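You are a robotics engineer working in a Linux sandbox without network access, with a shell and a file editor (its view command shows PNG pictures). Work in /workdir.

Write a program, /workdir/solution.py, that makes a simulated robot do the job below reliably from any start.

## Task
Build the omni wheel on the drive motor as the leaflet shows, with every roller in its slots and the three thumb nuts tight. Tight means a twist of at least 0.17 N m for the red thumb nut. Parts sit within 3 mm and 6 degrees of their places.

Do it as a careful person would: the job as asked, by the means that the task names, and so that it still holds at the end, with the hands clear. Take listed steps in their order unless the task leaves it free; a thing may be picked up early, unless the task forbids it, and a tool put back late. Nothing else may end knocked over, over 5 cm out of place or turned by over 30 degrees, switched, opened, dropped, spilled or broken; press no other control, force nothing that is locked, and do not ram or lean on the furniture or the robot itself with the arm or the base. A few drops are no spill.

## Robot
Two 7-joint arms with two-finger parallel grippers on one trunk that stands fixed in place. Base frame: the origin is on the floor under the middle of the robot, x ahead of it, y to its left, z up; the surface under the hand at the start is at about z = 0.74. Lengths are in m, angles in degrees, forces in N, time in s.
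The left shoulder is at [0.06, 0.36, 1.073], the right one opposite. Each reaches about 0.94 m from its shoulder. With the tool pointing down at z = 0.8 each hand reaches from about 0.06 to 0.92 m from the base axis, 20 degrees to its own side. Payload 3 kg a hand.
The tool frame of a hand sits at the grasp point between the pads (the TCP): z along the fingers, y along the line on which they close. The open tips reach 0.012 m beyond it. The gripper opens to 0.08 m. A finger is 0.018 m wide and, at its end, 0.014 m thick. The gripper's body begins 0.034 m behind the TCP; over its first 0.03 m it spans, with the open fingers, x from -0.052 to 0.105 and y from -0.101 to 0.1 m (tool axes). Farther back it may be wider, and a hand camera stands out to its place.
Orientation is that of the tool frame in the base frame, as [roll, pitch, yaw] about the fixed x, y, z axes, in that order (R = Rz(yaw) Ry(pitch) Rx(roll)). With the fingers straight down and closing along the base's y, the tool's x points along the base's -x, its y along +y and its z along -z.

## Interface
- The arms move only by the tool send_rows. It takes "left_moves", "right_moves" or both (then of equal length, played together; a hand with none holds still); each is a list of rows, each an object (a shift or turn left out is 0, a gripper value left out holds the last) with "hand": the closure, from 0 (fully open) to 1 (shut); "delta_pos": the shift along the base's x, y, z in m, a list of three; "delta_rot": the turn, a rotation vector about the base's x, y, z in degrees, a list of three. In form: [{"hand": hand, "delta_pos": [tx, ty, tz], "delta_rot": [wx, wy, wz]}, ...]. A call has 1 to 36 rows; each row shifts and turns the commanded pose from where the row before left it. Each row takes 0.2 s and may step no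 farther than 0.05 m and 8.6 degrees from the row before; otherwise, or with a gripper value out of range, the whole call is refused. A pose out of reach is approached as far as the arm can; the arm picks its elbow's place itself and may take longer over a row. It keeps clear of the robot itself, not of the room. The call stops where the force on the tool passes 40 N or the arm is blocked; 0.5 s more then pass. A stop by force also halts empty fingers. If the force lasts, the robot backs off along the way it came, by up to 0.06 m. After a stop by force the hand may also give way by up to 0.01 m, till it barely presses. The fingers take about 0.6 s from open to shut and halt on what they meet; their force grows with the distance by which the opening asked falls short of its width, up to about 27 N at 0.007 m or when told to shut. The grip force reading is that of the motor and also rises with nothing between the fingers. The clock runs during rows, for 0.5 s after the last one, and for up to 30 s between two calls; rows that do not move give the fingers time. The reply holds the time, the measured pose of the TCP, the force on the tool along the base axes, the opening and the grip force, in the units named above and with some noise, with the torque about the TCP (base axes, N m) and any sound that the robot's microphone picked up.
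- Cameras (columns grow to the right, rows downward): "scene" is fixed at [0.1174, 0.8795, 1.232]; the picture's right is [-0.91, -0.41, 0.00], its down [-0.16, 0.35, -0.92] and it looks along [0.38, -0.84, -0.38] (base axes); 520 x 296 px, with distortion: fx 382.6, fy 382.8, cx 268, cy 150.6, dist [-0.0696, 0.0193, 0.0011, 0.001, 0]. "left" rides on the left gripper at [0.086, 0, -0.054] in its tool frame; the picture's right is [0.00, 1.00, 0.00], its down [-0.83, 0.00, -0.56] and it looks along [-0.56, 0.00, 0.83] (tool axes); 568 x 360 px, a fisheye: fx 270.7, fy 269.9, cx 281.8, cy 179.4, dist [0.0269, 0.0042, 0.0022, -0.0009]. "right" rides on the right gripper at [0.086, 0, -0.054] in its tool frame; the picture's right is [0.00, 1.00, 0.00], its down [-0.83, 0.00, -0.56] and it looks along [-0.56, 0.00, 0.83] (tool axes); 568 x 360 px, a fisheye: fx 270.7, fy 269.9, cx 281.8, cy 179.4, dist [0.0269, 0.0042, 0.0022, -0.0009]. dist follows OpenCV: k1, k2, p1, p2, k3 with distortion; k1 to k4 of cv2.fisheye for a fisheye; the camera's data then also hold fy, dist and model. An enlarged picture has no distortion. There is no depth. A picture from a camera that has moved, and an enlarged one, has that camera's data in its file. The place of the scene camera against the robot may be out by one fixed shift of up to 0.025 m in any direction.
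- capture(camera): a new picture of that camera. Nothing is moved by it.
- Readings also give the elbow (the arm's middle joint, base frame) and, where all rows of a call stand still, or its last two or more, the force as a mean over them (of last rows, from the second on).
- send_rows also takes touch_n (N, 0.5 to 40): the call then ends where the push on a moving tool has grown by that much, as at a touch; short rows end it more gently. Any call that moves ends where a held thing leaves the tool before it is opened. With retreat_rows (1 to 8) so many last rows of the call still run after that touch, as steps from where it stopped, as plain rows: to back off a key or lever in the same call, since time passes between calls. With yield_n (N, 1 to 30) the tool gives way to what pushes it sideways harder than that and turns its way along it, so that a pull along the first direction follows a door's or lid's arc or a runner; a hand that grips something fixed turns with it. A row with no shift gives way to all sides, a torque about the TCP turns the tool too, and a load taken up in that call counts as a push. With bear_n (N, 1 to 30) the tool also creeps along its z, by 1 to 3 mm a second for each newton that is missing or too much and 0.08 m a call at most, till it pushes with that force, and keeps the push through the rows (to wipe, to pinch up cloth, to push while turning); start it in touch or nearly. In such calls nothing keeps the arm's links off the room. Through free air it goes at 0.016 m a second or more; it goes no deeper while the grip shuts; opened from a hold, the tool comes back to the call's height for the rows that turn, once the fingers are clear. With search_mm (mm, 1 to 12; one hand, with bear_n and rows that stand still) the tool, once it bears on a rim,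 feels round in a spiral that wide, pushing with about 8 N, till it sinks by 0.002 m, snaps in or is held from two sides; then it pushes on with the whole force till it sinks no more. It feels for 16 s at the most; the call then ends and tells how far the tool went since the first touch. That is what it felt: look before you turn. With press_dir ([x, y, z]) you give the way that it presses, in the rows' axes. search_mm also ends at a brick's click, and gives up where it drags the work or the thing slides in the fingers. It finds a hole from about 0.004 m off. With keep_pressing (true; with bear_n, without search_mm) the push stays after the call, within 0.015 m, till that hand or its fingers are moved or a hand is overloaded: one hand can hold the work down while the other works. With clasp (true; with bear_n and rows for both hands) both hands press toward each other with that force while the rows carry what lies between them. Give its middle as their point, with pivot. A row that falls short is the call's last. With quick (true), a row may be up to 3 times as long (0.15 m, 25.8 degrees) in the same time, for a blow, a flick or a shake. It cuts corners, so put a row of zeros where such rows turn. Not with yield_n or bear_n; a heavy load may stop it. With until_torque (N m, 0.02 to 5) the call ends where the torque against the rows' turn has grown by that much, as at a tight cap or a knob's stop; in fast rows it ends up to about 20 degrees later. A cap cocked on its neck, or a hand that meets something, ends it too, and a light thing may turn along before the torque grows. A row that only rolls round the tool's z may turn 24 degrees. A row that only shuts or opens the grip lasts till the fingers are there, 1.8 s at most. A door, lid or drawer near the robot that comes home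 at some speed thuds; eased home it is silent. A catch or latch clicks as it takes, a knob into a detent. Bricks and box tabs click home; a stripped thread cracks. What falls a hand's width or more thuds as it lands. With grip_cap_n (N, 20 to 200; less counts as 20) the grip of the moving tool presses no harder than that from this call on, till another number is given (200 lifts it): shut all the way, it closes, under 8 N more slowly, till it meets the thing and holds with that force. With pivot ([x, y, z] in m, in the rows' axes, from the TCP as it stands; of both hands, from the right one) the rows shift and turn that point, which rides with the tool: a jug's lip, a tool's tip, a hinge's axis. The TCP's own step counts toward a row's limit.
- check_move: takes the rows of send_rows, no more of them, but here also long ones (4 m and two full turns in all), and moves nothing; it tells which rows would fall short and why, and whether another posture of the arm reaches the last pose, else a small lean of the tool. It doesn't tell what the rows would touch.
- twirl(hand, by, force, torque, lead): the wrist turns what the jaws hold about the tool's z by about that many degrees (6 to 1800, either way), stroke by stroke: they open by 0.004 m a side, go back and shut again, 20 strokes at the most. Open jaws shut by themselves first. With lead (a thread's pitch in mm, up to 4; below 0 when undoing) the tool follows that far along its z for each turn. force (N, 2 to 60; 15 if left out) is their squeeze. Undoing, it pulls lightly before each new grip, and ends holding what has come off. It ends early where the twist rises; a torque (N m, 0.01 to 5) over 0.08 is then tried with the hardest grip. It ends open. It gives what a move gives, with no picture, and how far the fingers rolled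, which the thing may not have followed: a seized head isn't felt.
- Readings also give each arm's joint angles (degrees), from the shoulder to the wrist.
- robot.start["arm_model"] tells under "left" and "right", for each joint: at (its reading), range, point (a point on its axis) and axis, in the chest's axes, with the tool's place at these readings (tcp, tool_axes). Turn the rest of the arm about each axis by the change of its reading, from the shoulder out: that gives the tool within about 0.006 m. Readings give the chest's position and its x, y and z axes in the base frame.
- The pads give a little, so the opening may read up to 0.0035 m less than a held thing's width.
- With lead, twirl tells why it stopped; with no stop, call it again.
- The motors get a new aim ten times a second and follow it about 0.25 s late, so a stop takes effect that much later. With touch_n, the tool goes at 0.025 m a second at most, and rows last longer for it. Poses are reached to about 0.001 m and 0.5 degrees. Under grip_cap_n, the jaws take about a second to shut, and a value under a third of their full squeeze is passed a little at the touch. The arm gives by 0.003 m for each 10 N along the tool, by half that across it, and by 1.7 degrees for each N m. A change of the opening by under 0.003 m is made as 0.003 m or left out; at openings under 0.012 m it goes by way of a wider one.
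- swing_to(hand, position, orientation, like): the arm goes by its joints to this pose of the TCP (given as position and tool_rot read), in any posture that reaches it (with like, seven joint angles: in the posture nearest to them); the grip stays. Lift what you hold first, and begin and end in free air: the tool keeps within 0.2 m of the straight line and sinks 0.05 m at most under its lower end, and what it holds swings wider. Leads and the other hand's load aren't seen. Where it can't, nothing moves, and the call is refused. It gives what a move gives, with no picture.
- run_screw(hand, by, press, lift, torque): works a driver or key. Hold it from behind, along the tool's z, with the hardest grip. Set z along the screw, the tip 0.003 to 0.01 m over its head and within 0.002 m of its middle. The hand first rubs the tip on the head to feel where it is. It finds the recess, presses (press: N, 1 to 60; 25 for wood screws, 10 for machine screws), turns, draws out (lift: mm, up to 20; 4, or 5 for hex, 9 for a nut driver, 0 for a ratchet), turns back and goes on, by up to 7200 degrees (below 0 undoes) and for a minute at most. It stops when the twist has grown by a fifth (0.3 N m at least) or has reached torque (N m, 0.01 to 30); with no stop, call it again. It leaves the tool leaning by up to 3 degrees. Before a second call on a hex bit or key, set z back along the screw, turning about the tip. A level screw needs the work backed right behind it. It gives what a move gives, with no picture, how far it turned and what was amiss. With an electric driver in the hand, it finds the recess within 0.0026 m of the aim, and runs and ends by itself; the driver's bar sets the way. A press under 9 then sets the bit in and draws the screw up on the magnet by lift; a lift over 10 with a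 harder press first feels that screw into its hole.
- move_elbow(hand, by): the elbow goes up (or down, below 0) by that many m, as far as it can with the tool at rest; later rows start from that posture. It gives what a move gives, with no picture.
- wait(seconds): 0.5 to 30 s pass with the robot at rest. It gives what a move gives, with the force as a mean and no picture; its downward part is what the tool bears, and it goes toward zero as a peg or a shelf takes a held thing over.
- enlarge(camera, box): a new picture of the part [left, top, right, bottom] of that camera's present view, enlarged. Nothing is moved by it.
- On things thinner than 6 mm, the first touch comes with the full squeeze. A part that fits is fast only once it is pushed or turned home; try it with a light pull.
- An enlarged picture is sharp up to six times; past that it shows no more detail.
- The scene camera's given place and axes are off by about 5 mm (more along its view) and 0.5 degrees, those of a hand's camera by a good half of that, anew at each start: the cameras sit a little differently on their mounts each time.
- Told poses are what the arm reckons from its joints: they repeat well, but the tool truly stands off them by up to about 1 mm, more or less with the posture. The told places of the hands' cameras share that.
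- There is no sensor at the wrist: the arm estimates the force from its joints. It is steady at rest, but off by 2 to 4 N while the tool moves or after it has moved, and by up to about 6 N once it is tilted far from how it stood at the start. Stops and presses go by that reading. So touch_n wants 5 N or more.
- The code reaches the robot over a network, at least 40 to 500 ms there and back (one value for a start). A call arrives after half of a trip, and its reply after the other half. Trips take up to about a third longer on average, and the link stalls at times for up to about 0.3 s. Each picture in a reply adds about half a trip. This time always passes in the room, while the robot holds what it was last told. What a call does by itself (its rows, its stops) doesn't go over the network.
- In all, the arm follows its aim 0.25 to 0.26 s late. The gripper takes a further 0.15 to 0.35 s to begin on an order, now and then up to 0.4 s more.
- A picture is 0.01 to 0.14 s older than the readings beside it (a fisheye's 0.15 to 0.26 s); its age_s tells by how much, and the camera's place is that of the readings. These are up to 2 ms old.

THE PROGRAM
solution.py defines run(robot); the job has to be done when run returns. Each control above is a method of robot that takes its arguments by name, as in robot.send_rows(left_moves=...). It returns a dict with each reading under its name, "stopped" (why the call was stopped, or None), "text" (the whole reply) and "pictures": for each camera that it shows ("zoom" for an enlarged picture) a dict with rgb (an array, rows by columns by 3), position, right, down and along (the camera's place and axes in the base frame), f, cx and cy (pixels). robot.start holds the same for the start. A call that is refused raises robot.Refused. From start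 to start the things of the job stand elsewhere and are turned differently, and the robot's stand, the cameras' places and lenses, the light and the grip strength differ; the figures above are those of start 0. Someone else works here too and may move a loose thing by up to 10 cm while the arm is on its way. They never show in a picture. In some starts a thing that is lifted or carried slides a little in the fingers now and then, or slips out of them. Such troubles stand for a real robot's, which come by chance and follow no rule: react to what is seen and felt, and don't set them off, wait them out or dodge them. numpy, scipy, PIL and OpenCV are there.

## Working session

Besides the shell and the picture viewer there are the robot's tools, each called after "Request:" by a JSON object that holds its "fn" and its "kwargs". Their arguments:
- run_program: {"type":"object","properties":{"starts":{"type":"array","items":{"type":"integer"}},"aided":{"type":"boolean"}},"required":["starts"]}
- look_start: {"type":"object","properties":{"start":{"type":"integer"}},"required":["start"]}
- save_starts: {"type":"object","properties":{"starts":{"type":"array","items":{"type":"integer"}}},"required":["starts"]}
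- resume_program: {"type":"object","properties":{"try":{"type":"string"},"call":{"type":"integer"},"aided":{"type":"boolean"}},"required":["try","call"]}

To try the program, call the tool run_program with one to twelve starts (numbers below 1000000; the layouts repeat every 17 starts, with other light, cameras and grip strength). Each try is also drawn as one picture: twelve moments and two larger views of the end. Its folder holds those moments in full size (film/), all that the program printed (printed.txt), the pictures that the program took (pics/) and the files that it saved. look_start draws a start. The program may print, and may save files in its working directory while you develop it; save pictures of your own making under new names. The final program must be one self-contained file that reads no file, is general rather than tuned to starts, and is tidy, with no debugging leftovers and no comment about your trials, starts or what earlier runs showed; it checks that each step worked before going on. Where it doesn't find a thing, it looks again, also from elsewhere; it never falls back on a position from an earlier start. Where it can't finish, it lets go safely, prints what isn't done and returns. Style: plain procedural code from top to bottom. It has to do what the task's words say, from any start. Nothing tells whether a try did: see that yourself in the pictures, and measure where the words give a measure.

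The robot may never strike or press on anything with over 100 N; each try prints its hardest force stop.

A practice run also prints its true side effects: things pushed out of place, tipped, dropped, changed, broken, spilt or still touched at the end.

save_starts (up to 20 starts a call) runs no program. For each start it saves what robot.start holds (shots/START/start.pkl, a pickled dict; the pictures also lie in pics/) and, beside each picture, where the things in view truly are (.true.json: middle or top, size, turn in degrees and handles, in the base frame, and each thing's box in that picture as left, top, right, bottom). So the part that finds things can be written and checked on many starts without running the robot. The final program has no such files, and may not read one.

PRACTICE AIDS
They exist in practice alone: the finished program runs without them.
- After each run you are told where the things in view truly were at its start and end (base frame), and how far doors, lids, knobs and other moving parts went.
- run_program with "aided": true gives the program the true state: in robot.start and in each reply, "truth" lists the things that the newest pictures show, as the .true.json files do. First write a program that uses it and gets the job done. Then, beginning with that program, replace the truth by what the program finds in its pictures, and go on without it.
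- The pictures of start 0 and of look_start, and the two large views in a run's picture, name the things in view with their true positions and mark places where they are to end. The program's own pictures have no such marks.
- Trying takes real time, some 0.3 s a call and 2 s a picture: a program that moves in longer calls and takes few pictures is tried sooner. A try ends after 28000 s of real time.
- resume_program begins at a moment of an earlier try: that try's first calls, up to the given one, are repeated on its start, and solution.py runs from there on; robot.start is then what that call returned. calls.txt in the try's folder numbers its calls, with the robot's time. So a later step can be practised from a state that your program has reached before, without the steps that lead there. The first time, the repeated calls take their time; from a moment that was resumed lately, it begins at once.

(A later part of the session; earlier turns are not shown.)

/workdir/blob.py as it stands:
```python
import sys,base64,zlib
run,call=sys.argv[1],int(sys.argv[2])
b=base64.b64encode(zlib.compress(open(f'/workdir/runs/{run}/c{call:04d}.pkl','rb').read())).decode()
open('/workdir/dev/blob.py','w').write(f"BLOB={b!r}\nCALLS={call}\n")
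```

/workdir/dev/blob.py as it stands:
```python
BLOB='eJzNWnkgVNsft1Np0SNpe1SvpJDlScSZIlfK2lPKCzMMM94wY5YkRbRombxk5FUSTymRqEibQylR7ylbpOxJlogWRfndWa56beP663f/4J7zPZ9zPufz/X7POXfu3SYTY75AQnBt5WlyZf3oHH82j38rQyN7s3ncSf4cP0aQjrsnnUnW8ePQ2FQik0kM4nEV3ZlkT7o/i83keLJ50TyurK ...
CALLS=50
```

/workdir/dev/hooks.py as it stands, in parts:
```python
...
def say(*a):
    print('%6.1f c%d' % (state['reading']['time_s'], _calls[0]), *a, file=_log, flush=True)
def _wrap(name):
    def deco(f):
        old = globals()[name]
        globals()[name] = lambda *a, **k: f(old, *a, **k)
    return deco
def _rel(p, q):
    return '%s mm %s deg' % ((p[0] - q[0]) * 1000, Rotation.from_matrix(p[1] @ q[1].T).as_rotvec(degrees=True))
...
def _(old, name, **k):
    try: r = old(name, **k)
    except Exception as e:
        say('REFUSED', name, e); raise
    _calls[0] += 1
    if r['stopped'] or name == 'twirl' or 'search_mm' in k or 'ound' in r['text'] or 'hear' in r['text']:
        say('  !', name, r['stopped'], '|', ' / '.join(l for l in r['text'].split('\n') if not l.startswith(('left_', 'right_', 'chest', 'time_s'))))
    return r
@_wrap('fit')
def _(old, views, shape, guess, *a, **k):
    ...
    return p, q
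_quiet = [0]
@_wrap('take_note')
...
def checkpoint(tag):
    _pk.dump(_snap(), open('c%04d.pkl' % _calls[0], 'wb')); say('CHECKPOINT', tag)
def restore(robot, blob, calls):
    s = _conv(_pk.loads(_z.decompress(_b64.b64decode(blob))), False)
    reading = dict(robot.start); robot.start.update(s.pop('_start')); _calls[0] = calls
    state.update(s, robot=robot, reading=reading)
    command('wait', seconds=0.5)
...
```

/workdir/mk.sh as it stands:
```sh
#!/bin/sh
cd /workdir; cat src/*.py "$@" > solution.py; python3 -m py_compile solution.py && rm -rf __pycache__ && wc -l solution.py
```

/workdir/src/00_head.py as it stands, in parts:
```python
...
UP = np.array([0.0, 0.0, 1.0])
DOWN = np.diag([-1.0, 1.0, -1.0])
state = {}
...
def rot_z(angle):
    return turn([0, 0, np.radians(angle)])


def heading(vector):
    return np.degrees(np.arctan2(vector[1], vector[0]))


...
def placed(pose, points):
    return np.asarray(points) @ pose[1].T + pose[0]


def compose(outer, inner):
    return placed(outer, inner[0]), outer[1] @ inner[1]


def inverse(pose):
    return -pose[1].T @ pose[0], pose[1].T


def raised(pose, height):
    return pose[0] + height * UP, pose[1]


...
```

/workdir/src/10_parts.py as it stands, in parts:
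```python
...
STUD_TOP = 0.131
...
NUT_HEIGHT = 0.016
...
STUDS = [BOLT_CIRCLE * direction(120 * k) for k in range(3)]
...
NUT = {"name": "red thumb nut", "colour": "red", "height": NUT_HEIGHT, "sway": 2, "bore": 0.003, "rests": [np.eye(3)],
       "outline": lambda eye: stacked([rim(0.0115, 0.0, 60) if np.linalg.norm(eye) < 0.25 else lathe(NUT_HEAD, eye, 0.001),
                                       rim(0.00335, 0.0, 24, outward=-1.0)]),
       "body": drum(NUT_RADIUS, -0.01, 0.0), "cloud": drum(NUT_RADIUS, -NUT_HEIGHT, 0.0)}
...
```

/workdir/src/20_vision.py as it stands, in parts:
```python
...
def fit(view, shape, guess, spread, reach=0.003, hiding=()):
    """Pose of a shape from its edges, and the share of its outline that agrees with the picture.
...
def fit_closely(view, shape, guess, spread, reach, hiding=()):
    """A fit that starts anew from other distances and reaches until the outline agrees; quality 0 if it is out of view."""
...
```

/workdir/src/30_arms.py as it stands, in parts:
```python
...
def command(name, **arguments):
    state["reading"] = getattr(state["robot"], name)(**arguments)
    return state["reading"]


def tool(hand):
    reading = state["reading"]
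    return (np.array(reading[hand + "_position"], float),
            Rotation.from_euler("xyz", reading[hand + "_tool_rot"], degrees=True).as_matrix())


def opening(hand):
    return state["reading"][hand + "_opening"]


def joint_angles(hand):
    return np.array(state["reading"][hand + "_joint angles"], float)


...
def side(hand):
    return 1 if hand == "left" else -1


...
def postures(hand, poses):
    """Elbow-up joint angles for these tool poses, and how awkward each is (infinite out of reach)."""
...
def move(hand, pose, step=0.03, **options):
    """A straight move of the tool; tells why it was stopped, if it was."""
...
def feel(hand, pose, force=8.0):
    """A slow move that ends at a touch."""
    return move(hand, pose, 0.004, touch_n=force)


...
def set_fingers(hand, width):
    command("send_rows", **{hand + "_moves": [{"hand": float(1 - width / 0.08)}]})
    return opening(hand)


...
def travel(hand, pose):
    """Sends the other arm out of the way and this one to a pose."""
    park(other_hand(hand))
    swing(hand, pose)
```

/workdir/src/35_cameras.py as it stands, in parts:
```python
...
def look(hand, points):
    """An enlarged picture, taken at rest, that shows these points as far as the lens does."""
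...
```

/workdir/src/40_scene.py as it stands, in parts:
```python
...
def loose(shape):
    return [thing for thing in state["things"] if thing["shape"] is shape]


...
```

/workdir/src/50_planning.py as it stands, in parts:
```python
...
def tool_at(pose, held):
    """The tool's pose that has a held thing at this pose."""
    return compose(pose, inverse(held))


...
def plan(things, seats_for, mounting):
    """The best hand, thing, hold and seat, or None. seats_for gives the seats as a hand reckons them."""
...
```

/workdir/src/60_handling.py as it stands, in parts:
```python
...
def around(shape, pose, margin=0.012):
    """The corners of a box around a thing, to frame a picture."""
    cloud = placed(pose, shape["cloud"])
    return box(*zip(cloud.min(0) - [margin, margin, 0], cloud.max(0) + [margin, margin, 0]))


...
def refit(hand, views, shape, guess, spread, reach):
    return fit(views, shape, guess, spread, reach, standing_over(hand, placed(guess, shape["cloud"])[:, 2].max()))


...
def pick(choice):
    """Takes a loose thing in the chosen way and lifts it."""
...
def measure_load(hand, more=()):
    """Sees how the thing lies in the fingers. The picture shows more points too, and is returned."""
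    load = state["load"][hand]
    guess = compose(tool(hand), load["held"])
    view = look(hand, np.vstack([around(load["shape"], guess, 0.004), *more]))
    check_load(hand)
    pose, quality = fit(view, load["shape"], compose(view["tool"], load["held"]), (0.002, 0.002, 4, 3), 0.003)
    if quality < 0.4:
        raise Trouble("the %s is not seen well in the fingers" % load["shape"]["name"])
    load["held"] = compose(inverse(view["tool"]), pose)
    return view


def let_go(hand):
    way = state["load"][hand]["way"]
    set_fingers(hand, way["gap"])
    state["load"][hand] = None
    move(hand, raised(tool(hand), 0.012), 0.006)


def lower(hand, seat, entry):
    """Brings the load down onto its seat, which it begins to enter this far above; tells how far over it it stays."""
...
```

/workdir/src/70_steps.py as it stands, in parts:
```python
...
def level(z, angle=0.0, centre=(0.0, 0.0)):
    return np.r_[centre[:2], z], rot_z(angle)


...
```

```bash
cd /workdir && python3 - <<'EOF'
p='src/60_handling.py'; s=open(p).read()
s=s.replace("return fit(views, shape, guess, spread, reach, standing_over","return fit_closely(views[-1], shape, guess, spread, reach, standing_over")
s=s.replace("pose, quality = fit(view, load[","pose, quality = fit_closely(view, load[")
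open(p,'w').write(s)
p='dev/hooks.py'; s=open(p).read()
i=s.index("@_wrap('fit')"); j=s.index("_quiet = [0]")
s=s[:i]+'''@_wrap('fit_closely')
def _(old, view, shape, guess, *a, **k):
    p, q = old(view, shape, guess, *a, **k)
    if not _quiet[0]:
        say('  fit v%s %s q=%.2f' % (view.get('n'), shape['name'], q), _rel(p, guess))
        _pk.dump((shape['name'], guess, p, q), open('f%03d.pkl' % view.get('n'), 'ab'))
    return p, q
'''+s[j:]
s=s.replace("""' / '.join(l for l in r['text'].split('\\n') if not l.startswith(('left_', 'right_', 'chest', 'time_s'))))""","""' / '.join(l for l in r['text'].split('\\n') if not l.startswith(('left', 'right', 'chest', 'time_s', 'stopped'))))""")
s=s.replace("say('  !', name, r['stopped'],","say('  !', name, (r['stopped'] or '')[:90],")
open(p,'w').write(s)
EOF
cat > dev/t2.py <<'EOF'
def run(robot):
    try: run2(robot)
    except Exception:
        import traceback; say(traceback.format_exc()); print('crash')
def rep(h,tag):
    r=state['reading']; say(tag,'p',placed(inverse(state['motor'][h]),tool(h)[0])*1000,'q',joint_angles(h).round(),'F',r[h+'_wrist_force'],'T',r[h+'_torque'],'o',opening(h))
def roll(a,n=None): 
    n=n or int(np.ceil(abs(a)/23.9)); return [{'delta_rot':[0,0,a/n]}]*n
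def run2(robot):
    restore(robot,BLOB,CALLS)
    for t in loose(NUT): t['pose']=(np.r_[t['pose'][0][:2],0.756],np.eye(3))
    free=list(STUDS)
    for k in range(2):
        c=plan(loose(NUT),lambda h:[compose(state['motor'][h],level(STUD_TOP+NUT_HEIGHT,0,s)) for s in free],True)
        h,seat=c['hand'],c['seat']; free.pop(c['number'])
        q7=postures(h,[tool_at(seat,c['way']['held'])])[0][0,6]; seat=(seat[0],rot_z(95-q7)@seat[1])
        pick(c); travel(h,raised(tool_at(seat,c['way']['held']),0.025)); measure_load(h); lower(h,seat,0.0); rep(h,'at tip'); checkpoint('tip')
        feel(h,raised(tool(h),-0.005),6); rep(h,'touch'); look(h,around(NUT,seat))
        for j in range(14):
            r=command('send_rows',**{h+'_moves':roll(-280)},until_torque=0.2); rep(h,'stroke')
            if j==0:
                p=tool(h); feel(h,raised(p,0.005),7); rep(h,'pull'); move(h,p)
            if r['stopped']: break
            command('send_rows',**{h+'_moves':[{'hand':1-0.034/0.08}]+roll(95-joint_angles(h)[6])}); 
            v=look(h,around(NUT,(tool(h)[0],np.eye(3))))
            p,q=fit_closely(v,NUT,(placed(tool(h),[0,0,0.0005]),np.eye(3)),(0.003,0.003,1,8),0.003)
            say('nut at',placed(inverse(state['motor'][h]),p[0])*1000,'tool off',(tool(h)[0]-p[0])*1000)
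            move(h,(p[0]+0.0005*UP,rot_z(heading(-tool(h)[1][:,0]))@DOWN)); set_fingers(h,0.0); rep(h,'gripped')
        command('wait',seconds=0.5); rep(h,'rest'); look(h,around(NUT,(tool(h)[0],np.eye(3))))
        for j in range(8):
            command('send_rows',**{h+'_moves':roll(-4,2)}); rep(h,'step')
        look(h,around(NUT,(tool(h)[0],np.eye(3))))
        let_go(h); move(h,raised(tool(h),0.05)); rep(h,'free'); look(h,around(NUT,seat,0.03))
        state['built'].append({'shape':NUT,'pose':compose(inverse(state['motor'][h]),raised(seat,-0.01))}); checkpoint('nut')
EOF
python3 blob.py 013_start1 204; ./mk.sh dev/hooks.py dev/blob.py dev/t2.py
```

```text
1386 solution.py
```

Request:
{"fn": "resume_program", "kwargs": {"try": "013_start1", "call": 204, "aided": true}}

```text
start 1: the program ran to its end; ended at 533 s after 188 calls; force stops 0; side effects: none; picture: runs/014_start1/film.png
truly, at the start (base frame, m): drive motor middle [0.611, 0.159, 0.806], turned -90.0 degrees; brass bush middle [0.323, 0.051, 0.762], turned 29.0 degrees; grey star plate middle [0.402, 0.346, 0.746], turned -81.0 degrees; orange star plate middle [0.587, 0.356, 0.754], turned -100.0 degrees; white star plate middle [0.438, 0.573, 0.744], turned 160.0 degrees; clamp ring middle [0.346, 0.138, 0.743], turned 11.0 degrees; blue roller middle [0.46, 0.203, 0.752], turned 131.0 degrees; blue roller middle [0.392, -0.166, 0.752], turned 5.0 degrees; blue roller middle [0.407, 0.024, 0.752], turned 1.0 degrees; blue roller middle [0.349, -0.038, 0.752], turned -11.0 degrees; blue roller middle [0.55, -0.313, 0.752], turned 8.0 degrees; blue roller middle [0.53, -0.039, 0.758], turned -115.0 degrees; blue roller middle [0.486, 0.062, 0.752], turned 51.0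 degrees; blue roller middle [0.647, 0.036, 0.752], turned 125.0 degrees; blue roller middle [0.47, 0.132, 0.752], turned 145.0 degrees; blue roller middle [0.351, -0.101, 0.752], turned -144.0 degrees
truly, at the end (base frame, m): drive motor middle [0.61, 0.157, 0.806], turned -90.0 degrees; brass bush middle [0.61, 0.157, 0.828], turned -5.0 degrees; grey star plate middle [0.611, 0.157, 0.812], turned -90.0 degrees; orange star plate middle [0.61, 0.157, 0.832], turned -90.0 degrees; white star plate middle [0.61, 0.157, 0.85], turned 90.0 degrees; clamp ring middle [0.61, 0.157, 0.857], turned -150.0 degrees; blue roller middle [0.46, 0.203, 0.752], turned 131.0 degrees; blue roller middle [0.392, -0.166, 0.752], turned 5.0 degrees; blue roller middle [0.407, 0.024, 0.752], turned 1.0 degrees; blue roller middle [0.349, -0.038, 0.752], turned -11.0 degrees; blue roller middle [0.55, -0.313, 0.752], turned 8.0 degrees; blue roller middle [0.53, -0.039, 0.758], turned -115.0 degrees; blue roller middle [0.486, 0.062, 0.752], turned 51.0 degrees; blue roller middle [0.647, 0.036, 0.752], turned 125.0 degrees; blue roller middle [0.47, 0.132, 0.752], turned 145.0 degrees; blue roller middle [0.351, -0.101, 0.752], turned -144.0 degrees
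```

```bash
cd /workdir; grep -vE "settle|fit v|shut|tool off" runs/014_start1/log.txt | sed -E 's/  +/ /g; s/\[ /[/g; s/stopped in row/row/; s/\. / /g' | cut -c1-185 | awk 'NR<=200' | grep -v gripped | head -75; grep "tool off" runs/014_start1/log.txt | cut -c1-90 | head -12
```

```text
 307.7 c205 PICK red thumb nut left cost 0.62 [450.9 -69.8 756 ] lean 0 yaw -15 seat 1 w 0.024 [48 37 0 118 -0 25 33.]
 318.9 c213 feel [-0.1 -0.4 0.8] mm [0.4 0.3 0.1] deg F [0.3, -0.4, -0.5]
 334.4 c226 feel [-0.4 -0.1 0.4] mm [0.1 0.2 -0.2] deg F [0.2, 0.2, -1.3]
 337.4 c229 feel [0.4 -0.2 0.4] mm [0.1 0.2 -0.2] deg F [0.1, -0.5, -0.6]
 337.4 c229 lowered short 0.4 load-seat [0.4 -0.2 0.4] mm [0.1 0.2 -0.2] deg held [0.2 0.2 -0.8] mm [0.6 7 0.2] deg
 337.4 c229 at tip p [-14.4 25.8 147.1] q [22 25 -3 113 -8 44 102.] F [0.1, -0.5, -0.6] T [0.16, -0.03, -0.04] o 0.0231
 337.4 c229 CHECKPOINT tip
 338.9 c230 ! send_rows row 2 (left hand): the force on the tool changed by as much as was asked; the c | 
 338.9 c230 feel [-0.5 0.1 0.1] mm [-0 -0.1 0.1] deg F [-0.9, -0.2, -0.1]
 338.9 c230 touch p [-14.5 25.3 142.2] q [22 25 -3 114 -8 44 102.] F [-0.9, -0.2, -0.1] T [0.02, -0.14, -0.02] o 0.0231
 344.1 c233 stroke p [-14.9 24.8 141.5] q [-27 40 51 107 -36 59 -163.] F [-6.5, 0.4, -4.1] T [0.36, -0.22, 0.03] o 0.0227
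 345.4 c234 ! send_rows row 2 (left hand): the force on the tool changed by as much as was asked; the c | 
 345.4 c234 feel [0.1 0 -4.9] mm [-0.1 0 0 ] deg F [-3.8, -0.8, -2.1]
 345.4 c234 pull p [-14.9 24.9 141.6] q [-27 40 51 107 -36 59 -163.] F [-3.8, -0.8, -2.1] T [0.18, -0.27, 0.09] o 0.0227
 359.4 c241 ! send_rows row 12 (left hand): the torque grew by the amount asked; the commanded pose is | 
 359.4 c241 stroke p [-14.6 25.2 141.4] q [-29 37 50 113 -38 49 -182.] F [-0.6, 1.9, -0.6] T [-0.2, -0.16, 0.04] o 0.0234
 360.6 c242 rest p [-14.6 25.2 141.4] q [-29 37 50 113 -38 49 -182.] F [0.0, 1.8, -0.7] T [-0.19, -0.16, 0.04] o 0.0234
 363.4 c245 step p [-14.6 25.2 141.4] q [-30 37 51 113 -38 49 -186.] F [-0.6, 1.1, -2.1] T [-0.03, -0.23, -0.11] o 0.0234
 364.5 c246 step p [-14.6 25.2 141.4] q [-30 38 52 113 -39 49 -189.] F [-0.5, 1.2, -1.4] T [-0.11, -0.13, -0.09] o 0.0234
 365.6 c247 step p [-14.6 25.2 141.4] q [-31 38 52 113 -40 50 -193.] F [-0.7, -0.3, 0.0] T [-0.01, -0.02, -0.16] o 0.0234
 366.8 c248 step p [-14.6 25.2 141.4] q [-31 38 53 113 -40 50 -196.] F [-0.1, -0.5, -1.5] T [0.01, -0.04, -0.03] o 0.0234
 367.9 c249 step p [-14.6 25.2 141.3] q [-32 39 54 112 -41 50 -200.] F [0.5, 0.9, -0.9] T [-0.15, -0.01, -0.01] o 0.0234
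 369.1 c250 step p [-14.6 25.2 141.3] q [-32 39 54 112 -42 50 -204.] F [1.1, -1.4, -0.3] T [0.06, 0.07, -0.09] o 0.0234
 370.2 c251 step p [-14.6 25.2 141.3] q [-33 40 55 112 -42 51 -207.] F [-0.3, 0.1, -1.6] T [-0.07, -0.01, -0.03] o 0.0234
 371.3 c252 step p [-14.6 25.1 141.2] q [-36 43 59 112 -47 54 -209.] F [1.8, 1.5, -0.9] T [0.0, 0.15, -0.17] o 0.0234
 376.8 c257 free p [-15.1 25.1 203.5] q [-43 43 70 111 -47 62 -209.] F [0.3, 0.8, -0.9] T [-0.07, 0.03, -0.15] o 0.0343
 378.0 c259 CHECKPOINT nut
 378.0 c259 PICK red thumb nut right cost 0.92 [655.4 -243.6 756 ] lean 0 yaw 15 seat 0 w 0.024 [11 40 0 112 0 28 -4.]
 397.0 c268 feel [0.4 0.2 -0.6] mm [0.1 -0.5 -0.1] deg F [0.0, -0.9, 1.2]
 413.9 c281 feel [-0.4 0.6 -0.1] mm [-0.2 -0 0.4] deg F [0.4, -0.2, 0.7]
 417.8 c285 feel [0.1 0.1 0.4] mm [0.3 -0.2 0.3] deg F [0.8, 0.0, 1.4]
 417.8 c285 lowered short 0.4 load-seat [0.1 0.1 0.4] mm [0.3 -0.2 0.3] deg held [-0.4 -0.3 -0.1] mm [0.2 -0.1 0.4] deg
 417.8 c285 at tip p [29.4 0.2 147.8] q [42 46 -0 78 0 57 -103.] F [0.8, 0.0, 1.4] T [-0.08, -0.01, 0.04] o 0.0234
 417.8 c285 CHECKPOINT tip
 418.9 c286 feel [-0.4 0.4 0 ] mm [0 0 0.] deg F [0.5, 1.9, 1.3]
 418.9 c286 touch p [29 -0.2 142.8] q [42 46 -0 78 0 56 -103.] F [0.5, 1.9, 1.3] T [-0.08, -0.25, -0.08] o 0.0234
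 424.3 c289 stroke p [33.1 -0.8 142.7] q [85 86 -88 73 86 89 119.] F [-6.9, -8.7, 1.3] T [-0.24, -0.03, -0.18] o 0.0227
 425.8 c290 ! send_rows row 2 (right hand): the force on the tool changed by as much as was asked; the | 
 425.8 c290 feel [0 0 -5.] mm [-0.2 -0 -0.2] deg F [-0.9, -0.8, -1.4]
 425.8 c290 pull p [33.1 -0.8 142.7] q [85 86 -88 73 85 89 119.] F [-0.9, -0.8, -1.4] T [-0.21, -0.11, -0.16] o 0.0227
 433.1 c297 stroke p [31.4 -0.5 142.7] q [85 90 -92 73 91 92 119.] F [2.0, -1.0, 0.6] T [0.0, -0.07, -0.15] o 0.0227
 439.3 c303 stroke p [31.4 -0.5 141.5] q [85 90 -92 74 91 92 119.] F [0.1, -0.1, 0.7] T [-0.06, -0.16, -0.12] o 0.0227
 445.6 c309 stroke p [30.6 -0.4 142.3] q [86 90 -92 74 91 92 119.] F [2.5, -1.5, -1.4] T [0.08, -0.18, -0.11] o 0.0227
 452.0 c315 stroke p [31.4 -0.6 142.3] q [86 89 -91 74 89 91 119.] F [0.0, 0.1, -0.1] T [-0.17, -0.07, -0.11] o 0.0227
 458.6 c321 stroke p [31.5 -0.9 142.3] q [86 89 -91 74 89 91 119.] F [1.8, -0.6, 0.8] T [-0.15, -0.15, -0.03] o 0.0227
 465.0 c327 stroke p [30.9 -0.6 141.3] q [85 89 -91 73 89 91 119.] F [0.8, -0.9, 0.9] T [-0.11, -0.03, -0.05] o 0.0227
 471.2 c333 stroke p [32 -1 142.3] q [86 87 -88 74 86 89 118.] F [0.1, -0.9, 0.6] T [-0.07, 0.06, -0.07] o 0.0227
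 477.4 c339 stroke p [31.1 -0.7 142.3] q [86 87 -88 74 86 89 119.] F [-1.3, -1.1, 0.8] T [-0.06, 0.01, -0.06] o 0.0227
 483.6 c345 stroke p [31.9 -1.2 141.5] q [86 87 -88 74 86 89 119.] F [1.5, -0.3, 0.3] T [-0.26, -0.15, 0.07] o 0.0227
 490.0 c351 stroke p [31.6 -1.4 142.4] q [86 87 -88 74 86 89 118.] F [1.7, -0.3, -0.8] T [-0.23, -0.1, -0.1] o 0.0227
 496.4 c357 stroke p [31.4 -1.4 142.4] q [86 87 -88 73 86 89 119.] F [0.7, -0.6, 0.3] T [-0.1, 0.03, -0.29] o 0.0227
 502.9 c363 stroke p [31.6 -1.6 142.3] q [86 90 -92 74 90 92 118.] F [2.3, -1.6, 0.0] T [0.11, -0.16, -0.11] o 0.0227
 509.2 c369 stroke p [31.6 -1.4 141.8] q [86 89 -91 74 90 92 118.] F [0.5, -1.1, 1.4] T [0.0, -0.02, -0.15] o 0.0227
 515.7 c375 rest p [32.5 -1.9 142 ] q [86 89 -91 74 90 92 118.] F [1.9, -0.9, 0.8] T [-0.18, 0.04, -0.04] o 0.0227
 518.5 c378 step p [32.5 -1.9 142 ] q [86 90 -92 74 90 92 118.] F [2.8, -0.5, 1.3] T [-0.17, 0.02, -0.04] o 0.0227
 519.6 c379 step p [32.5 -1.9 142 ] q [86 90 -92 74 90 92 118.] F [2.8, -0.6, 1.6] T [-0.2, 0.02, -0.06] o 0.0227
 520.7 c380 step p [32.5 -1.9 142 ] q [86 90 -92 74 90 92 118.] F [2.7, -0.6, 1.6] T [-0.19, 0.02, -0.07] o 0.0227
 521.9 c381 step p [32.5 -1.9 142 ] q [86 90 -92 74 90 92 118.] F [2.8, -0.8, 1.5] T [-0.16, 0.04, -0.07] o 0.0227
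 523.0 c382 step p [32.5 -1.9 142 ] q [86 90 -92 74 90 92 118.] F [2.7, -0.4, 1.7] T [-0.22, 0.01, -0.06] o 0.0227
 524.2 c383 step p [32.5 -1.9 142 ] q [86 90 -92 74 90 92 118.] F [2.8, -0.7, 1.4] T [-0.17, 0.01, -0.05] o 0.0227
 525.3 c384 step p [32.5 -1.9 142 ] q [86 90 -92 74 90 92 118.] F [2.7, -0.5, 1.4] T [-0.19, 0.02, -0.07] o 0.0227
 526.4 c385 step p [32.5 -1.9 142 ] q [86 90 -92 74 90 92 118.] F [2.7, -0.8, 1.5] T [-0.17, 0.0, -0.06] o 0.0227
 531.6 c390 free p [32.2 -3.5 181 ] q [86 86 -93 74 88 94 118.] F [1.0, -1.1, -0.2] T [0.03, 0.02, -0.19] o 0.0339
 532.9 c392 CHECKPOINT nut
 351.5 c238 nut at [-14.7  25.3 141.8] tool off [ 0.1 -0.  -0.3]
 429.5 c294 nut at [ 30.7  -0.5 141.7] tool off [-0.5 -2.1  1.2]
 435.7 c300 nut at [ 31.   -0.7 141.6] tool off [-0.1 -0.3  0.9]
 442.1 c306 nut at [ 31.   -0.7 141.6] tool off [ 0.2 -0.5 -0.2]
 448.3 c312 nut at [ 31.1  -1.1 141.5] tool off [-0.5  0.8  0.7]
 454.8 c318 nut at [ 31.   -0.8 141.5] tool off [ 0.2 -0.5  0.8]
 461.3 c324 nut at [ 31.2  -1.1 141.5] tool off [0.2 0.3 0.8]
 467.6 c330 nut at [ 31.4  -1.  141.7] tool off [-0.5  0.6 -0.2]
 473.8 c336 nut at [ 31.3  -1.2 141.4] tool off [ 0.2 -0.7  0.8]
 480.0 c342 nut at [ 31.4  -1.2 141.4] tool off [0.5 0.3 0.9]
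 486.4 c348 nut at [ 31.4  -1.7 141.7] tool off [-0.1 -0.1 -0.2]
 492.7 c354 nut at [ 31.4  -1.7 141.5] tool off [-0.1  0.3  0.7]
```

```bash
cd /workdir && cat > dev/t2.py <<'EOF'
def run(robot):
    try: run2(robot)
    except Exception:
        import traceback; say(traceback.format_exc()); print('crash')
def rep(h,tag):
    r=state['reading']; say(tag,'p',placed(inverse(state['motor'][h]),tool(h)[0])*1000,'q',joint_angles(h)[[2,6]].round(),'F',r[h+'_wrist_force'],'T',r[h+'_torque'][2],'o',opening(h))
def roll(a,n=None): 
    n=n or int(np.ceil(abs(a)/23.9)); return [{'delta_rot':[0,0,a/n]}]*n
def steps(h,tag,n=8,a=-3):
    T=[command('send_rows',**{h+'_moves':roll(a,1)})[h+'_torque'][2] for j in range(n)]; say(tag,T,'mean %.2f'%np.mean(T[2:]))
def run2(robot):
    restore(robot,BLOB,CALLS)
    for t in loose(NUT): t['pose']=(np.r_[t['pose'][0][:2],0.756],np.eye(3))
    free=list(STUDS)
    for k in range(2):
        c=plan(loose(NUT),lambda h:[compose(state['motor'][h],level(STUD_TOP+NUT_HEIGHT,0,s)) for s in free],True)
        h,seat=c['hand'],c['seat']; free.pop(c['number'])
        back=lambda q7: 100-side(h)*(q7+45)
        q7=postures(h,[tool_at(seat,c['way']['held'])])[0][0,6]; seat=(seat[0],rot_z(back(q7))@seat[1])
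        pick(c); travel(h,raised(tool_at(seat,c['way']['held']),0.025)); measure_load(h); lower(h,seat,0.0); rep(h,'at tip'); checkpoint('tip')
        for j in range(9):
            move(h,raised(tool(h),-0.001)); rep(h,'down')
            if state['reading'][h+'_wrist_force'][2]>4: break
        down=0
        for j in range(16):
            r=command('send_rows',**{h+'_moves':roll(-190)},until_torque=0.3); rep(h,'stroke')
            if down or r['stopped']: steps(h,'held'); look(h,around(NUT,(tool(h)[0],np.eye(3))))
            if down>=3: break
            command('send_rows',**{h+'_moves':[{'hand':1-0.034/0.08}]+roll(back(joint_angles(h)[6]))}); 
            v=look(h,around(NUT,(tool(h)[0],np.eye(3))))
            p,q=fit_closely(v,NUT,(placed(tool(h),[0,0,0.0005]),np.eye(3)),(0.003,0.003,1,8),0.003)
            at=placed(inverse(state['motor'][h]),p[0]); say('nut at',at*1000,'q %.2f'%q,'tool off',(tool(h)[0]-p[0])*1000,joint_angles(h)[[2,6]].round())
            down+=at[2]<0.1373
            move(h,(p[0],rot_z(heading(-tool(h)[1][:,0]))@DOWN)); set_fingers(h,0.0)
        set_fingers(h,0.034); steps(h,'open')
        let_go(h); move(h,raised(tool(h),0.05)); rep(h,'free'); look(h,around(NUT,seat,0.03))
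        state['built'].append({'shape':NUT,'pose':compose(inverse(state['motor'][h]),raised(seat,-0.01))}); checkpoint('nut')
EOF
./mk.sh dev/hooks.py dev/blob.py dev/t2.py
```

```text
1389 solution.py
```

Request:
{"fn": "resume_program", "kwargs": {"try": "013_start1", "call": 204, "aided": true}}

```text
start 1: the program ran to its end; ended at 736 s after 320 calls; force stops 0; side effects: none; picture: runs/015_start1/film.png
truly, at the start (base frame, m): drive motor middle [0.611, 0.159, 0.806], turned -90.0 degrees; brass bush middle [0.323, 0.051, 0.762], turned 29.0 degrees; grey star plate middle [0.402, 0.346, 0.746], turned -81.0 degrees; orange star plate middle [0.587, 0.356, 0.754], turned -100.0 degrees; white star plate middle [0.438, 0.573, 0.744], turned 160.0 degrees; clamp ring middle [0.346, 0.138, 0.743], turned 11.0 degrees; blue roller middle [0.46, 0.203, 0.752], turned 131.0 degrees; blue roller middle [0.392, -0.166, 0.752], turned 5.0 degrees; blue roller middle [0.407, 0.024, 0.752], turned 1.0 degrees; blue roller middle [0.349, -0.038, 0.752], turned -11.0 degrees; blue roller middle [0.55, -0.313, 0.752], turned 8.0 degrees; blue roller middle [0.53, -0.039, 0.758], turned -115.0 degrees; blue roller middle [0.486, 0.062, 0.752], turned 51.0 degrees; blue roller middle [0.647, 0.036, 0.752], turned 125.0 degrees; blue roller middle [0.47, 0.132, 0.752], turned 145.0 degrees; blue roller middle [0.351, -0.101, 0.752], turned -144.0 degrees
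truly, at the end (base frame, m): drive motor middle [0.612, 0.159, 0.806], turned -90.0 degrees; brass bush middle [0.612, 0.159, 0.828], turned -6.0 degrees; grey star plate middle [0.613, 0.159, 0.812], turned -91.0 degrees; orange star plate middle [0.613, 0.16, 0.832], turned -90.0 degrees; white star plate middle [0.613, 0.16, 0.849], turned 90.0 degrees; clamp ring middle [0.613, 0.16, 0.857], turned -150.0 degrees; blue roller middle [0.46, 0.203, 0.752], turned 131.0 degrees; blue roller middle [0.392, -0.166, 0.752], turned 5.0 degrees; blue roller middle [0.407, 0.024, 0.752], turned 1.0 degrees; blue roller middle [0.349, -0.038, 0.752], turned -11.0 degrees; blue roller middle [0.55, -0.313, 0.752], turned 8.0 degrees; blue roller middle [0.53, -0.039, 0.758], turned -115.0 degrees; blue roller middle [0.486, 0.062, 0.752], turned 51.0 degrees; blue roller middle [0.647, 0.036, 0.752], turned 125.0 degrees; blue roller middle [0.47, 0.132, 0.752], turned 145.0 degrees; blue roller middle [0.351, -0.101, 0.752], turned -144.0 degrees
```

```bash
cd /workdir; grep -vE "settle|fit v|shut|feel" runs/015_start1/log.txt | sed -E 's/  +/ /g; s/\[ /[/g; s/stopped in row/row/; s/\. / /g; s/^ *[0-9.]+ //' | cut -c1-130
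```

```text
c205 PICK red thumb nut left cost 0.62 [450.9 -69.8 756 ] lean 0 yaw -15 seat 1 w 0.024 [48 37 0 118 -0 25 33.]
c230 lowered short 0.1 load-seat [-1.1 -0.2 0.1] mm [-0.2 0.3 0 ] deg held [1.6 -0.1 -0.2] mm [-3.1 3 0.3] deg
c230 at tip p [-15.3 25.2 147.4] q [-0 56.] F [0.8, 0.2, -1.7] T -0.09 o 0.0234
c230 CHECKPOINT tip
c231 down p [-15.2 25.3 146.4] q [-0 56.] F [-0.5, 1.1, -1.0] T -0.08 o 0.0234
c232 down p [-15.2 25.5 146 ] q [-0 56.] F [-0.7, 1.4, 0.4] T -0.07 o 0.0234
c233 down p [-15.3 25.6 145.7] q [-0 56.] F [-0.7, 1.7, 1.3] T -0.08 o 0.0234
c234 down p [-15.9 26.2 142.9] q [-1 56.] F [2.7, 1.2, -1.8] T -0.15 o 0.0234
c235 down p [-15.9 26.2 142.9] q [-1 56.] F [2.3, 1.7, 0.0] T -0.14 o 0.0234
c236 down p [-15.9 26.2 142.9] q [-1 56.] F [0.3, 2.9, 3.1] T -0.14 o 0.0234
c237 down p [-15.9 26.2 142.9] q [-1 56.] F [0.3, 2.7, 4.1] T -0.14 o 0.0234
c238 stroke p [-13.6 24 141.6] q [33 -121.] F [-4.6, -2.0, 3.2] T -0.11 o 0.0234
c241 nut at [-14.7 25.3 142 ] q 0.95 tool off [-0.1 0.8 -1.7] [2 41.]
c244 stroke p [-14.5 24.6 141.6] q [34 -134.] F [-3.3, 0.7, -1.6] T -0.09 o 0.0234
c247 nut at [-14.3 24.2 142.2] q 0.95 tool off [1.7 0.1 -0.2] [1 41.]
c250 stroke p [-15 26.7 141.5] q [34 -135.] F [8.7, 1.9, -1.6] T 0.01 o 0.0227
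c253 nut at [-14.7 25.3 140.9] q 0.96 tool off [-1.5 -0.5 1.7] [1 41.]
c256 stroke p [-14.8 25.4 140.2] q [33 -135.] F [0.8, 0.0, -0.1] T -0.09 o 0.0231
c259 nut at [-14.9 25.1 140.6] q 0.95 tool off [-0 0.2 0.6] [1 40.]
c262 stroke p [-14.8 25.5 139.5] q [33 -135.] F [1.6, 0.3, -1.2] T 0.0 o 0.0234
c265 nut at [-14.8 25.4 139.9] q 0.96 tool off [0.5 -0.2 -0.1] [0 41.]
c268 ! send_rows row 4 (left hand): the torque grew by the amount asked; the commanded pose is n | 
c268 stroke p [-15 25.4 139.8] q [11 -20.] F [-0.1, 1.6, -1.6] T -0.14 o 0.0227
c276 held [-0.23, -0.06, -0.03, 0.07, -0.11, -0.09, -0.07, -0.18] mean -0.07
c281 nut at [-15 25.4 139.8] q 0.92 tool off [0 -0 0.2] [-1 48.]
c284 stroke p [-15 25.4 138.9] q [31 -128.] F [0.3, -1.0, -1.0] T -0.13 o 0.0231
c287 nut at [-15 25.3 139.1] q 0.92 tool off [-0.3 0 0.8] [0 40.]
c290 stroke p [-15.2 25.5 138.6] q [33 -134.] F [0.5, 0.3, -1.1] T -0.06 o 0.0231
c293 nut at [-15.2 25.1 138.5] q 0.95 tool off [0.1 0.3 0.2] [0 40.]
c296 stroke p [-15 25.3 138.1] q [33 -135.] F [0.6, 0.4, -4.7] T -0.08 o 0.0234
c299 nut at [-15.1 25.5 138.3] q 0.92 tool off [0 -0.4 0.5] [0 40.]
c302 stroke p [-15.1 25 136.9] q [33 -135.] F [1.4, -5.5, -1.6] T -0.16 o 0.0227
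c305 nut at [-15.4 25.5 137.6] q 0.95 tool off [-0.3 0.7 0.3] [0 39.]
c308 stroke p [-15.4 25.3 137.1] q [33 -136.] F [-5.2, 2.0, 1.0] T -0.26 o 0.0231
c311 nut at [-15.4 25.4 136.9] q 0.95 tool off [-0.1 -0.6 0.3] [-0 40.]
c314 stroke p [-15.1 24.4 137.1] q [33 -135.] F [-4.6, 4.8, 0.2] T -0.08 o 0.0227
c322 held [-0.15, 0.16, 0.05, 0.01, 0.03, 0.04, 0.05, 0.17] mean 0.06
c327 nut at [-15.4 25.8 136.6] q 0.94 tool off [0.1 -0.7 1.1] [0 38.]
c330 ! send_rows row 3 (left hand): the torque grew by the amount asked; the commanded pose is n | 
c330 stroke p [-15.5 25.2 136.5] q [7 2.] F [-0.2, -1.8, -0.2] T -0.02 o 0.0231
c338 held [-0.06, -0.09, 0.07, 0.07, -0.04, -0.21, -0.06, 0.12] mean -0.01
c343 nut at [-15.5 25.7 136.5] q 0.96 tool off [-0.3 -0.4 -0 ] [-2 49.]
c346 ! send_rows row 3 (left hand): the torque grew by the amount asked; the commanded pose is n | 
c346 stroke p [-15.7 25.7 136.6] q [3 21.] F [1.2, -0.2, -0.9] T -0.29 o 0.0227
c354 held [-0.02, 0.1, 0.12, 0.26, 0.13, 0.33, 0.04, -0.03] mean 0.14
c365 open [0.0, -0.06, -0.08, -0.16, -0.04, -0.04, -0.1, -0.16] mean -0.10
c368 free p [-15.1 25.7 198.9] q [12 -24.] F [0.6, 0.6, -1.4] T -0.12 o 0.0343
c370 CHECKPOINT nut
c370 PICK red thumb nut right cost 0.92 [655.4 -243.6 756 ] lean 0 yaw 15 seat 0 w 0.024 [11 40 0 112 0 28 -4.]
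c396 lowered short 0.1 load-seat [0.3 -0.2 0.1] mm [0.1 0 0.1] deg held [0.3 -0.3 -0.8] mm [-0.2 0.1 0.2] deg
c396 at tip p [29.5 0 146.8] q [3 -144.] F [0.4, -0.3, 1.0] T -0.09 o 0.0234
c396 CHECKPOINT tip
c397 down p [29.3 0 145.6] q [3 -144.] F [0.3, 0.6, 1.7] T -0.12 o 0.0234
c398 down p [29.1 0.1 145.3] q [3 -144.] F [0.1, 0.6, 3.1] T -0.15 o 0.0234
c399 down p [28.3 -0.1 142.5] q [3 -144.] F [4.3, 4.4, -0.1] T -0.19 o 0.0234
c400 down p [28.3 -0.1 142.5] q [3 -144.] F [2.1, 3.1, 2.6] T -0.18 o 0.0234
c401 down p [28.3 -0.1 142.5] q [3 -144.] F [1.6, 2.4, 4.1] T -0.19 o 0.0234
c402 stroke p [28.1 -0.2 142.2] q [-30 32.] F [2.1, 3.6, 2.8] T -0.17 o 0.0227
c405 nut at [27.8 0.5 142 ] q 0.95 tool off [-0.6 -1.6 -0.5] [1 -131.]
c408 stroke p [28.7 2.1 141.1] q [-32 45.] F [3.9, 0.0, 1.7] T -0.05 o 0.0227
c411 nut at [27.8 0.6 141.5] q 0.95 tool off [-0.3 0.4 0.5] [2 -131.]
c414 stroke p [28.4 0.9 141.5] q [-30 46.] F [1.3, 0.1, 0.2] T -0.05 o 0.0231
c417 nut at [27.9 0.5 140.8] q 0.96 tool off [0 -0.2 0.8] [2 -131.]
c420 stroke p [28.3 1.3 140.4] q [-32 45.] F [1.5, 0.0, 1.4] T -0.2 o 0.0234
c423 nut at [27.7 0.4 140.4] q 0.98 tool off [0.1 0.2 0.3] [1 -131.]
c426 stroke p [28.5 1.8 139.8] q [-32 45.] F [0.8, 0.7, 0.1] T -0.2 o 0.0227
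c429 nut at [27.9 0.5 139.9] q 0.95 tool off [-0.4 -0.5 0.8] [1 -131.]
c432 stroke p [28.2 0.7 139 ] q [-32 45.] F [-2.9, -4.4, 0.5] T -0.19 o 0.0231
c435 nut at [27.9 0.4 139.3] q 0.96 tool off [0.3 -0.1 0.6] [1 -131.]
c438 stroke p [28.3 1 138.2] q [-31 45.] F [2.6, -1.2, 0.7] T -0.05 o 0.0234
c441 nut at [27.7 0.7 138.8] q 0.95 tool off [0.1 0.5 0.1] [2 -131.]
c444 stroke p [28.4 1.1 138.5] q [-32 45.] F [1.5, -1.9, 0.0] T -0.26 o 0.0227
c447 nut at [27.9 0.5 138.1] q 0.96 tool off [0.1 -0.5 0.4] [1 -131.]
c450 stroke p [28.3 0.9 138.2] q [-31 46.] F [2.3, -1.6, 1.2] T -0.22 o 0.0227
c453 nut at [27.9 0.5 137.8] q 0.95 tool off [-0.5 0.4 1 ] [2 -130.]
c456 stroke p [28.3 1 137.1] q [-31 45.] F [-0.1, -1.8, 1.2] T -0.01 o 0.0234
c459 nut at [28 0.5 137.4] q 0.99 tool off [0.4 -0.4 0.3] [2 -131.]
c462 stroke p [28.7 1.7 137.1] q [-32 45.] F [1.4, -1.7, 0.5] T -0.27 o 0.0231
c465 nut at [27.8 0.6 136.6] q 0.99 tool off [0 0.7 0.4] [0 -130.]
c468 stroke p [28.4 0.8 137.3] q [-32 45.] F [-0.5, -0.2, 0.5] T -0.05 o 0.0234
c476 held [-0.05, -0.22, -0.25, -0.19, -0.32, -0.05, 0.09, 0.14] mean -0.10
c481 nut at [28 0.4 136.3] q 0.96 tool off [-0 -0.3 0.6] [1 -129.]
c484 stroke p [28.8 0 136.8] q [-33 47.] F [-0.4, -5.2, 2.5] T 0.05 o 0.0234
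c492 held [0.05, 0.01, 0.08, 0.0, -0.04, -0.16, 0.02, -0.1] mean -0.03
c497 nut at [28.4 -0.1 136.2] q 0.99 tool off [0.8 0.7 0 ] [0 -130.]
c500 ! send_rows row 2 (right hand): the torque grew by the amount asked; the commanded pose is | 
c500 stroke p [29 -0.1 136 ] q [-1 -116.] F [-0.7, -1.2, 0.3] T 0.01 o 0.0234
c508 held [-0.01, 0.01, -0.05, -0.09, 0.0, -0.06, 0.11, 0.13] mean 0.01
c519 open [-0.19, -0.19, -0.12, -0.2, -0.38, -0.37, -0.27, -0.18] mean -0.25
c522 free p [29.7 -0.4 198 ] q [-10 -71.] F [1.2, -1.6, -0.1] T -0.23 o 0.0339
c524 CHECKPOINT nut
```

```bash
cd /workdir; ls; ls src dev tmp; wc -l src/*.py dev/*.py; cat mk.sh
```

```text
blob.py
dev
mk.sh
pics
runs
shots
solution.py
src
start0
tmp
dev:
base.py
blob.py
c1.py
hooks.py
kin.py
p1.py
p2.py
p3.py
p4.py
t1.py
t2.py

src:
00_head.py
10_parts.py
20_vision.py
25_finding.py
30_arms.py
35_cameras.py
40_scene.py
50_planning.py
60_handling.py
70_steps.py

tmp:
a.py
b.py
ba.py
bd.py
cal.pkl
cal.py
col.py
common.py
det.py
det2.py
dims.py
ef.py
geo.py
grey_r.png
h_r.png
junk
leaf1.png
leaf2.png
lg.sh
m0.png
m1.png
m2.png
mock.py
mont.py
orange_r.png
plan_test.py
r_r.png
rd.py
sh.py
sheet.py
sheet0.png
sheet1.png
sheet2.png
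white.pkl
white_r.png
world13.pkl
world3.pkl
world9.pkl
   89 src/00_head.py
  159 src/10_parts.py
  142 src/20_vision.py
  169 src/25_finding.py
  188 src/30_arms.py
   80 src/35_cameras.py
  119 src/40_scene.py
  141 src/50_planning.py
  119 src/60_handling.py
   50 src/70_steps.py
   62 dev/base.py
    2 dev/blob.py
   26 dev/c1.py
   94 dev/hooks.py
   34 dev/kin.py
   17 dev/p1.py
   28 dev/p2.py
   55 dev/p3.py
   27 dev/p4.py
   18 dev/t1.py
   37 dev/t2.py
 1656 total
#!/bin/sh
cd /workdir; cat src/*.py "$@" > solution.py; python3 -m py_compile solution.py && rm -rf __pycache__ && wc -l solution.py
```

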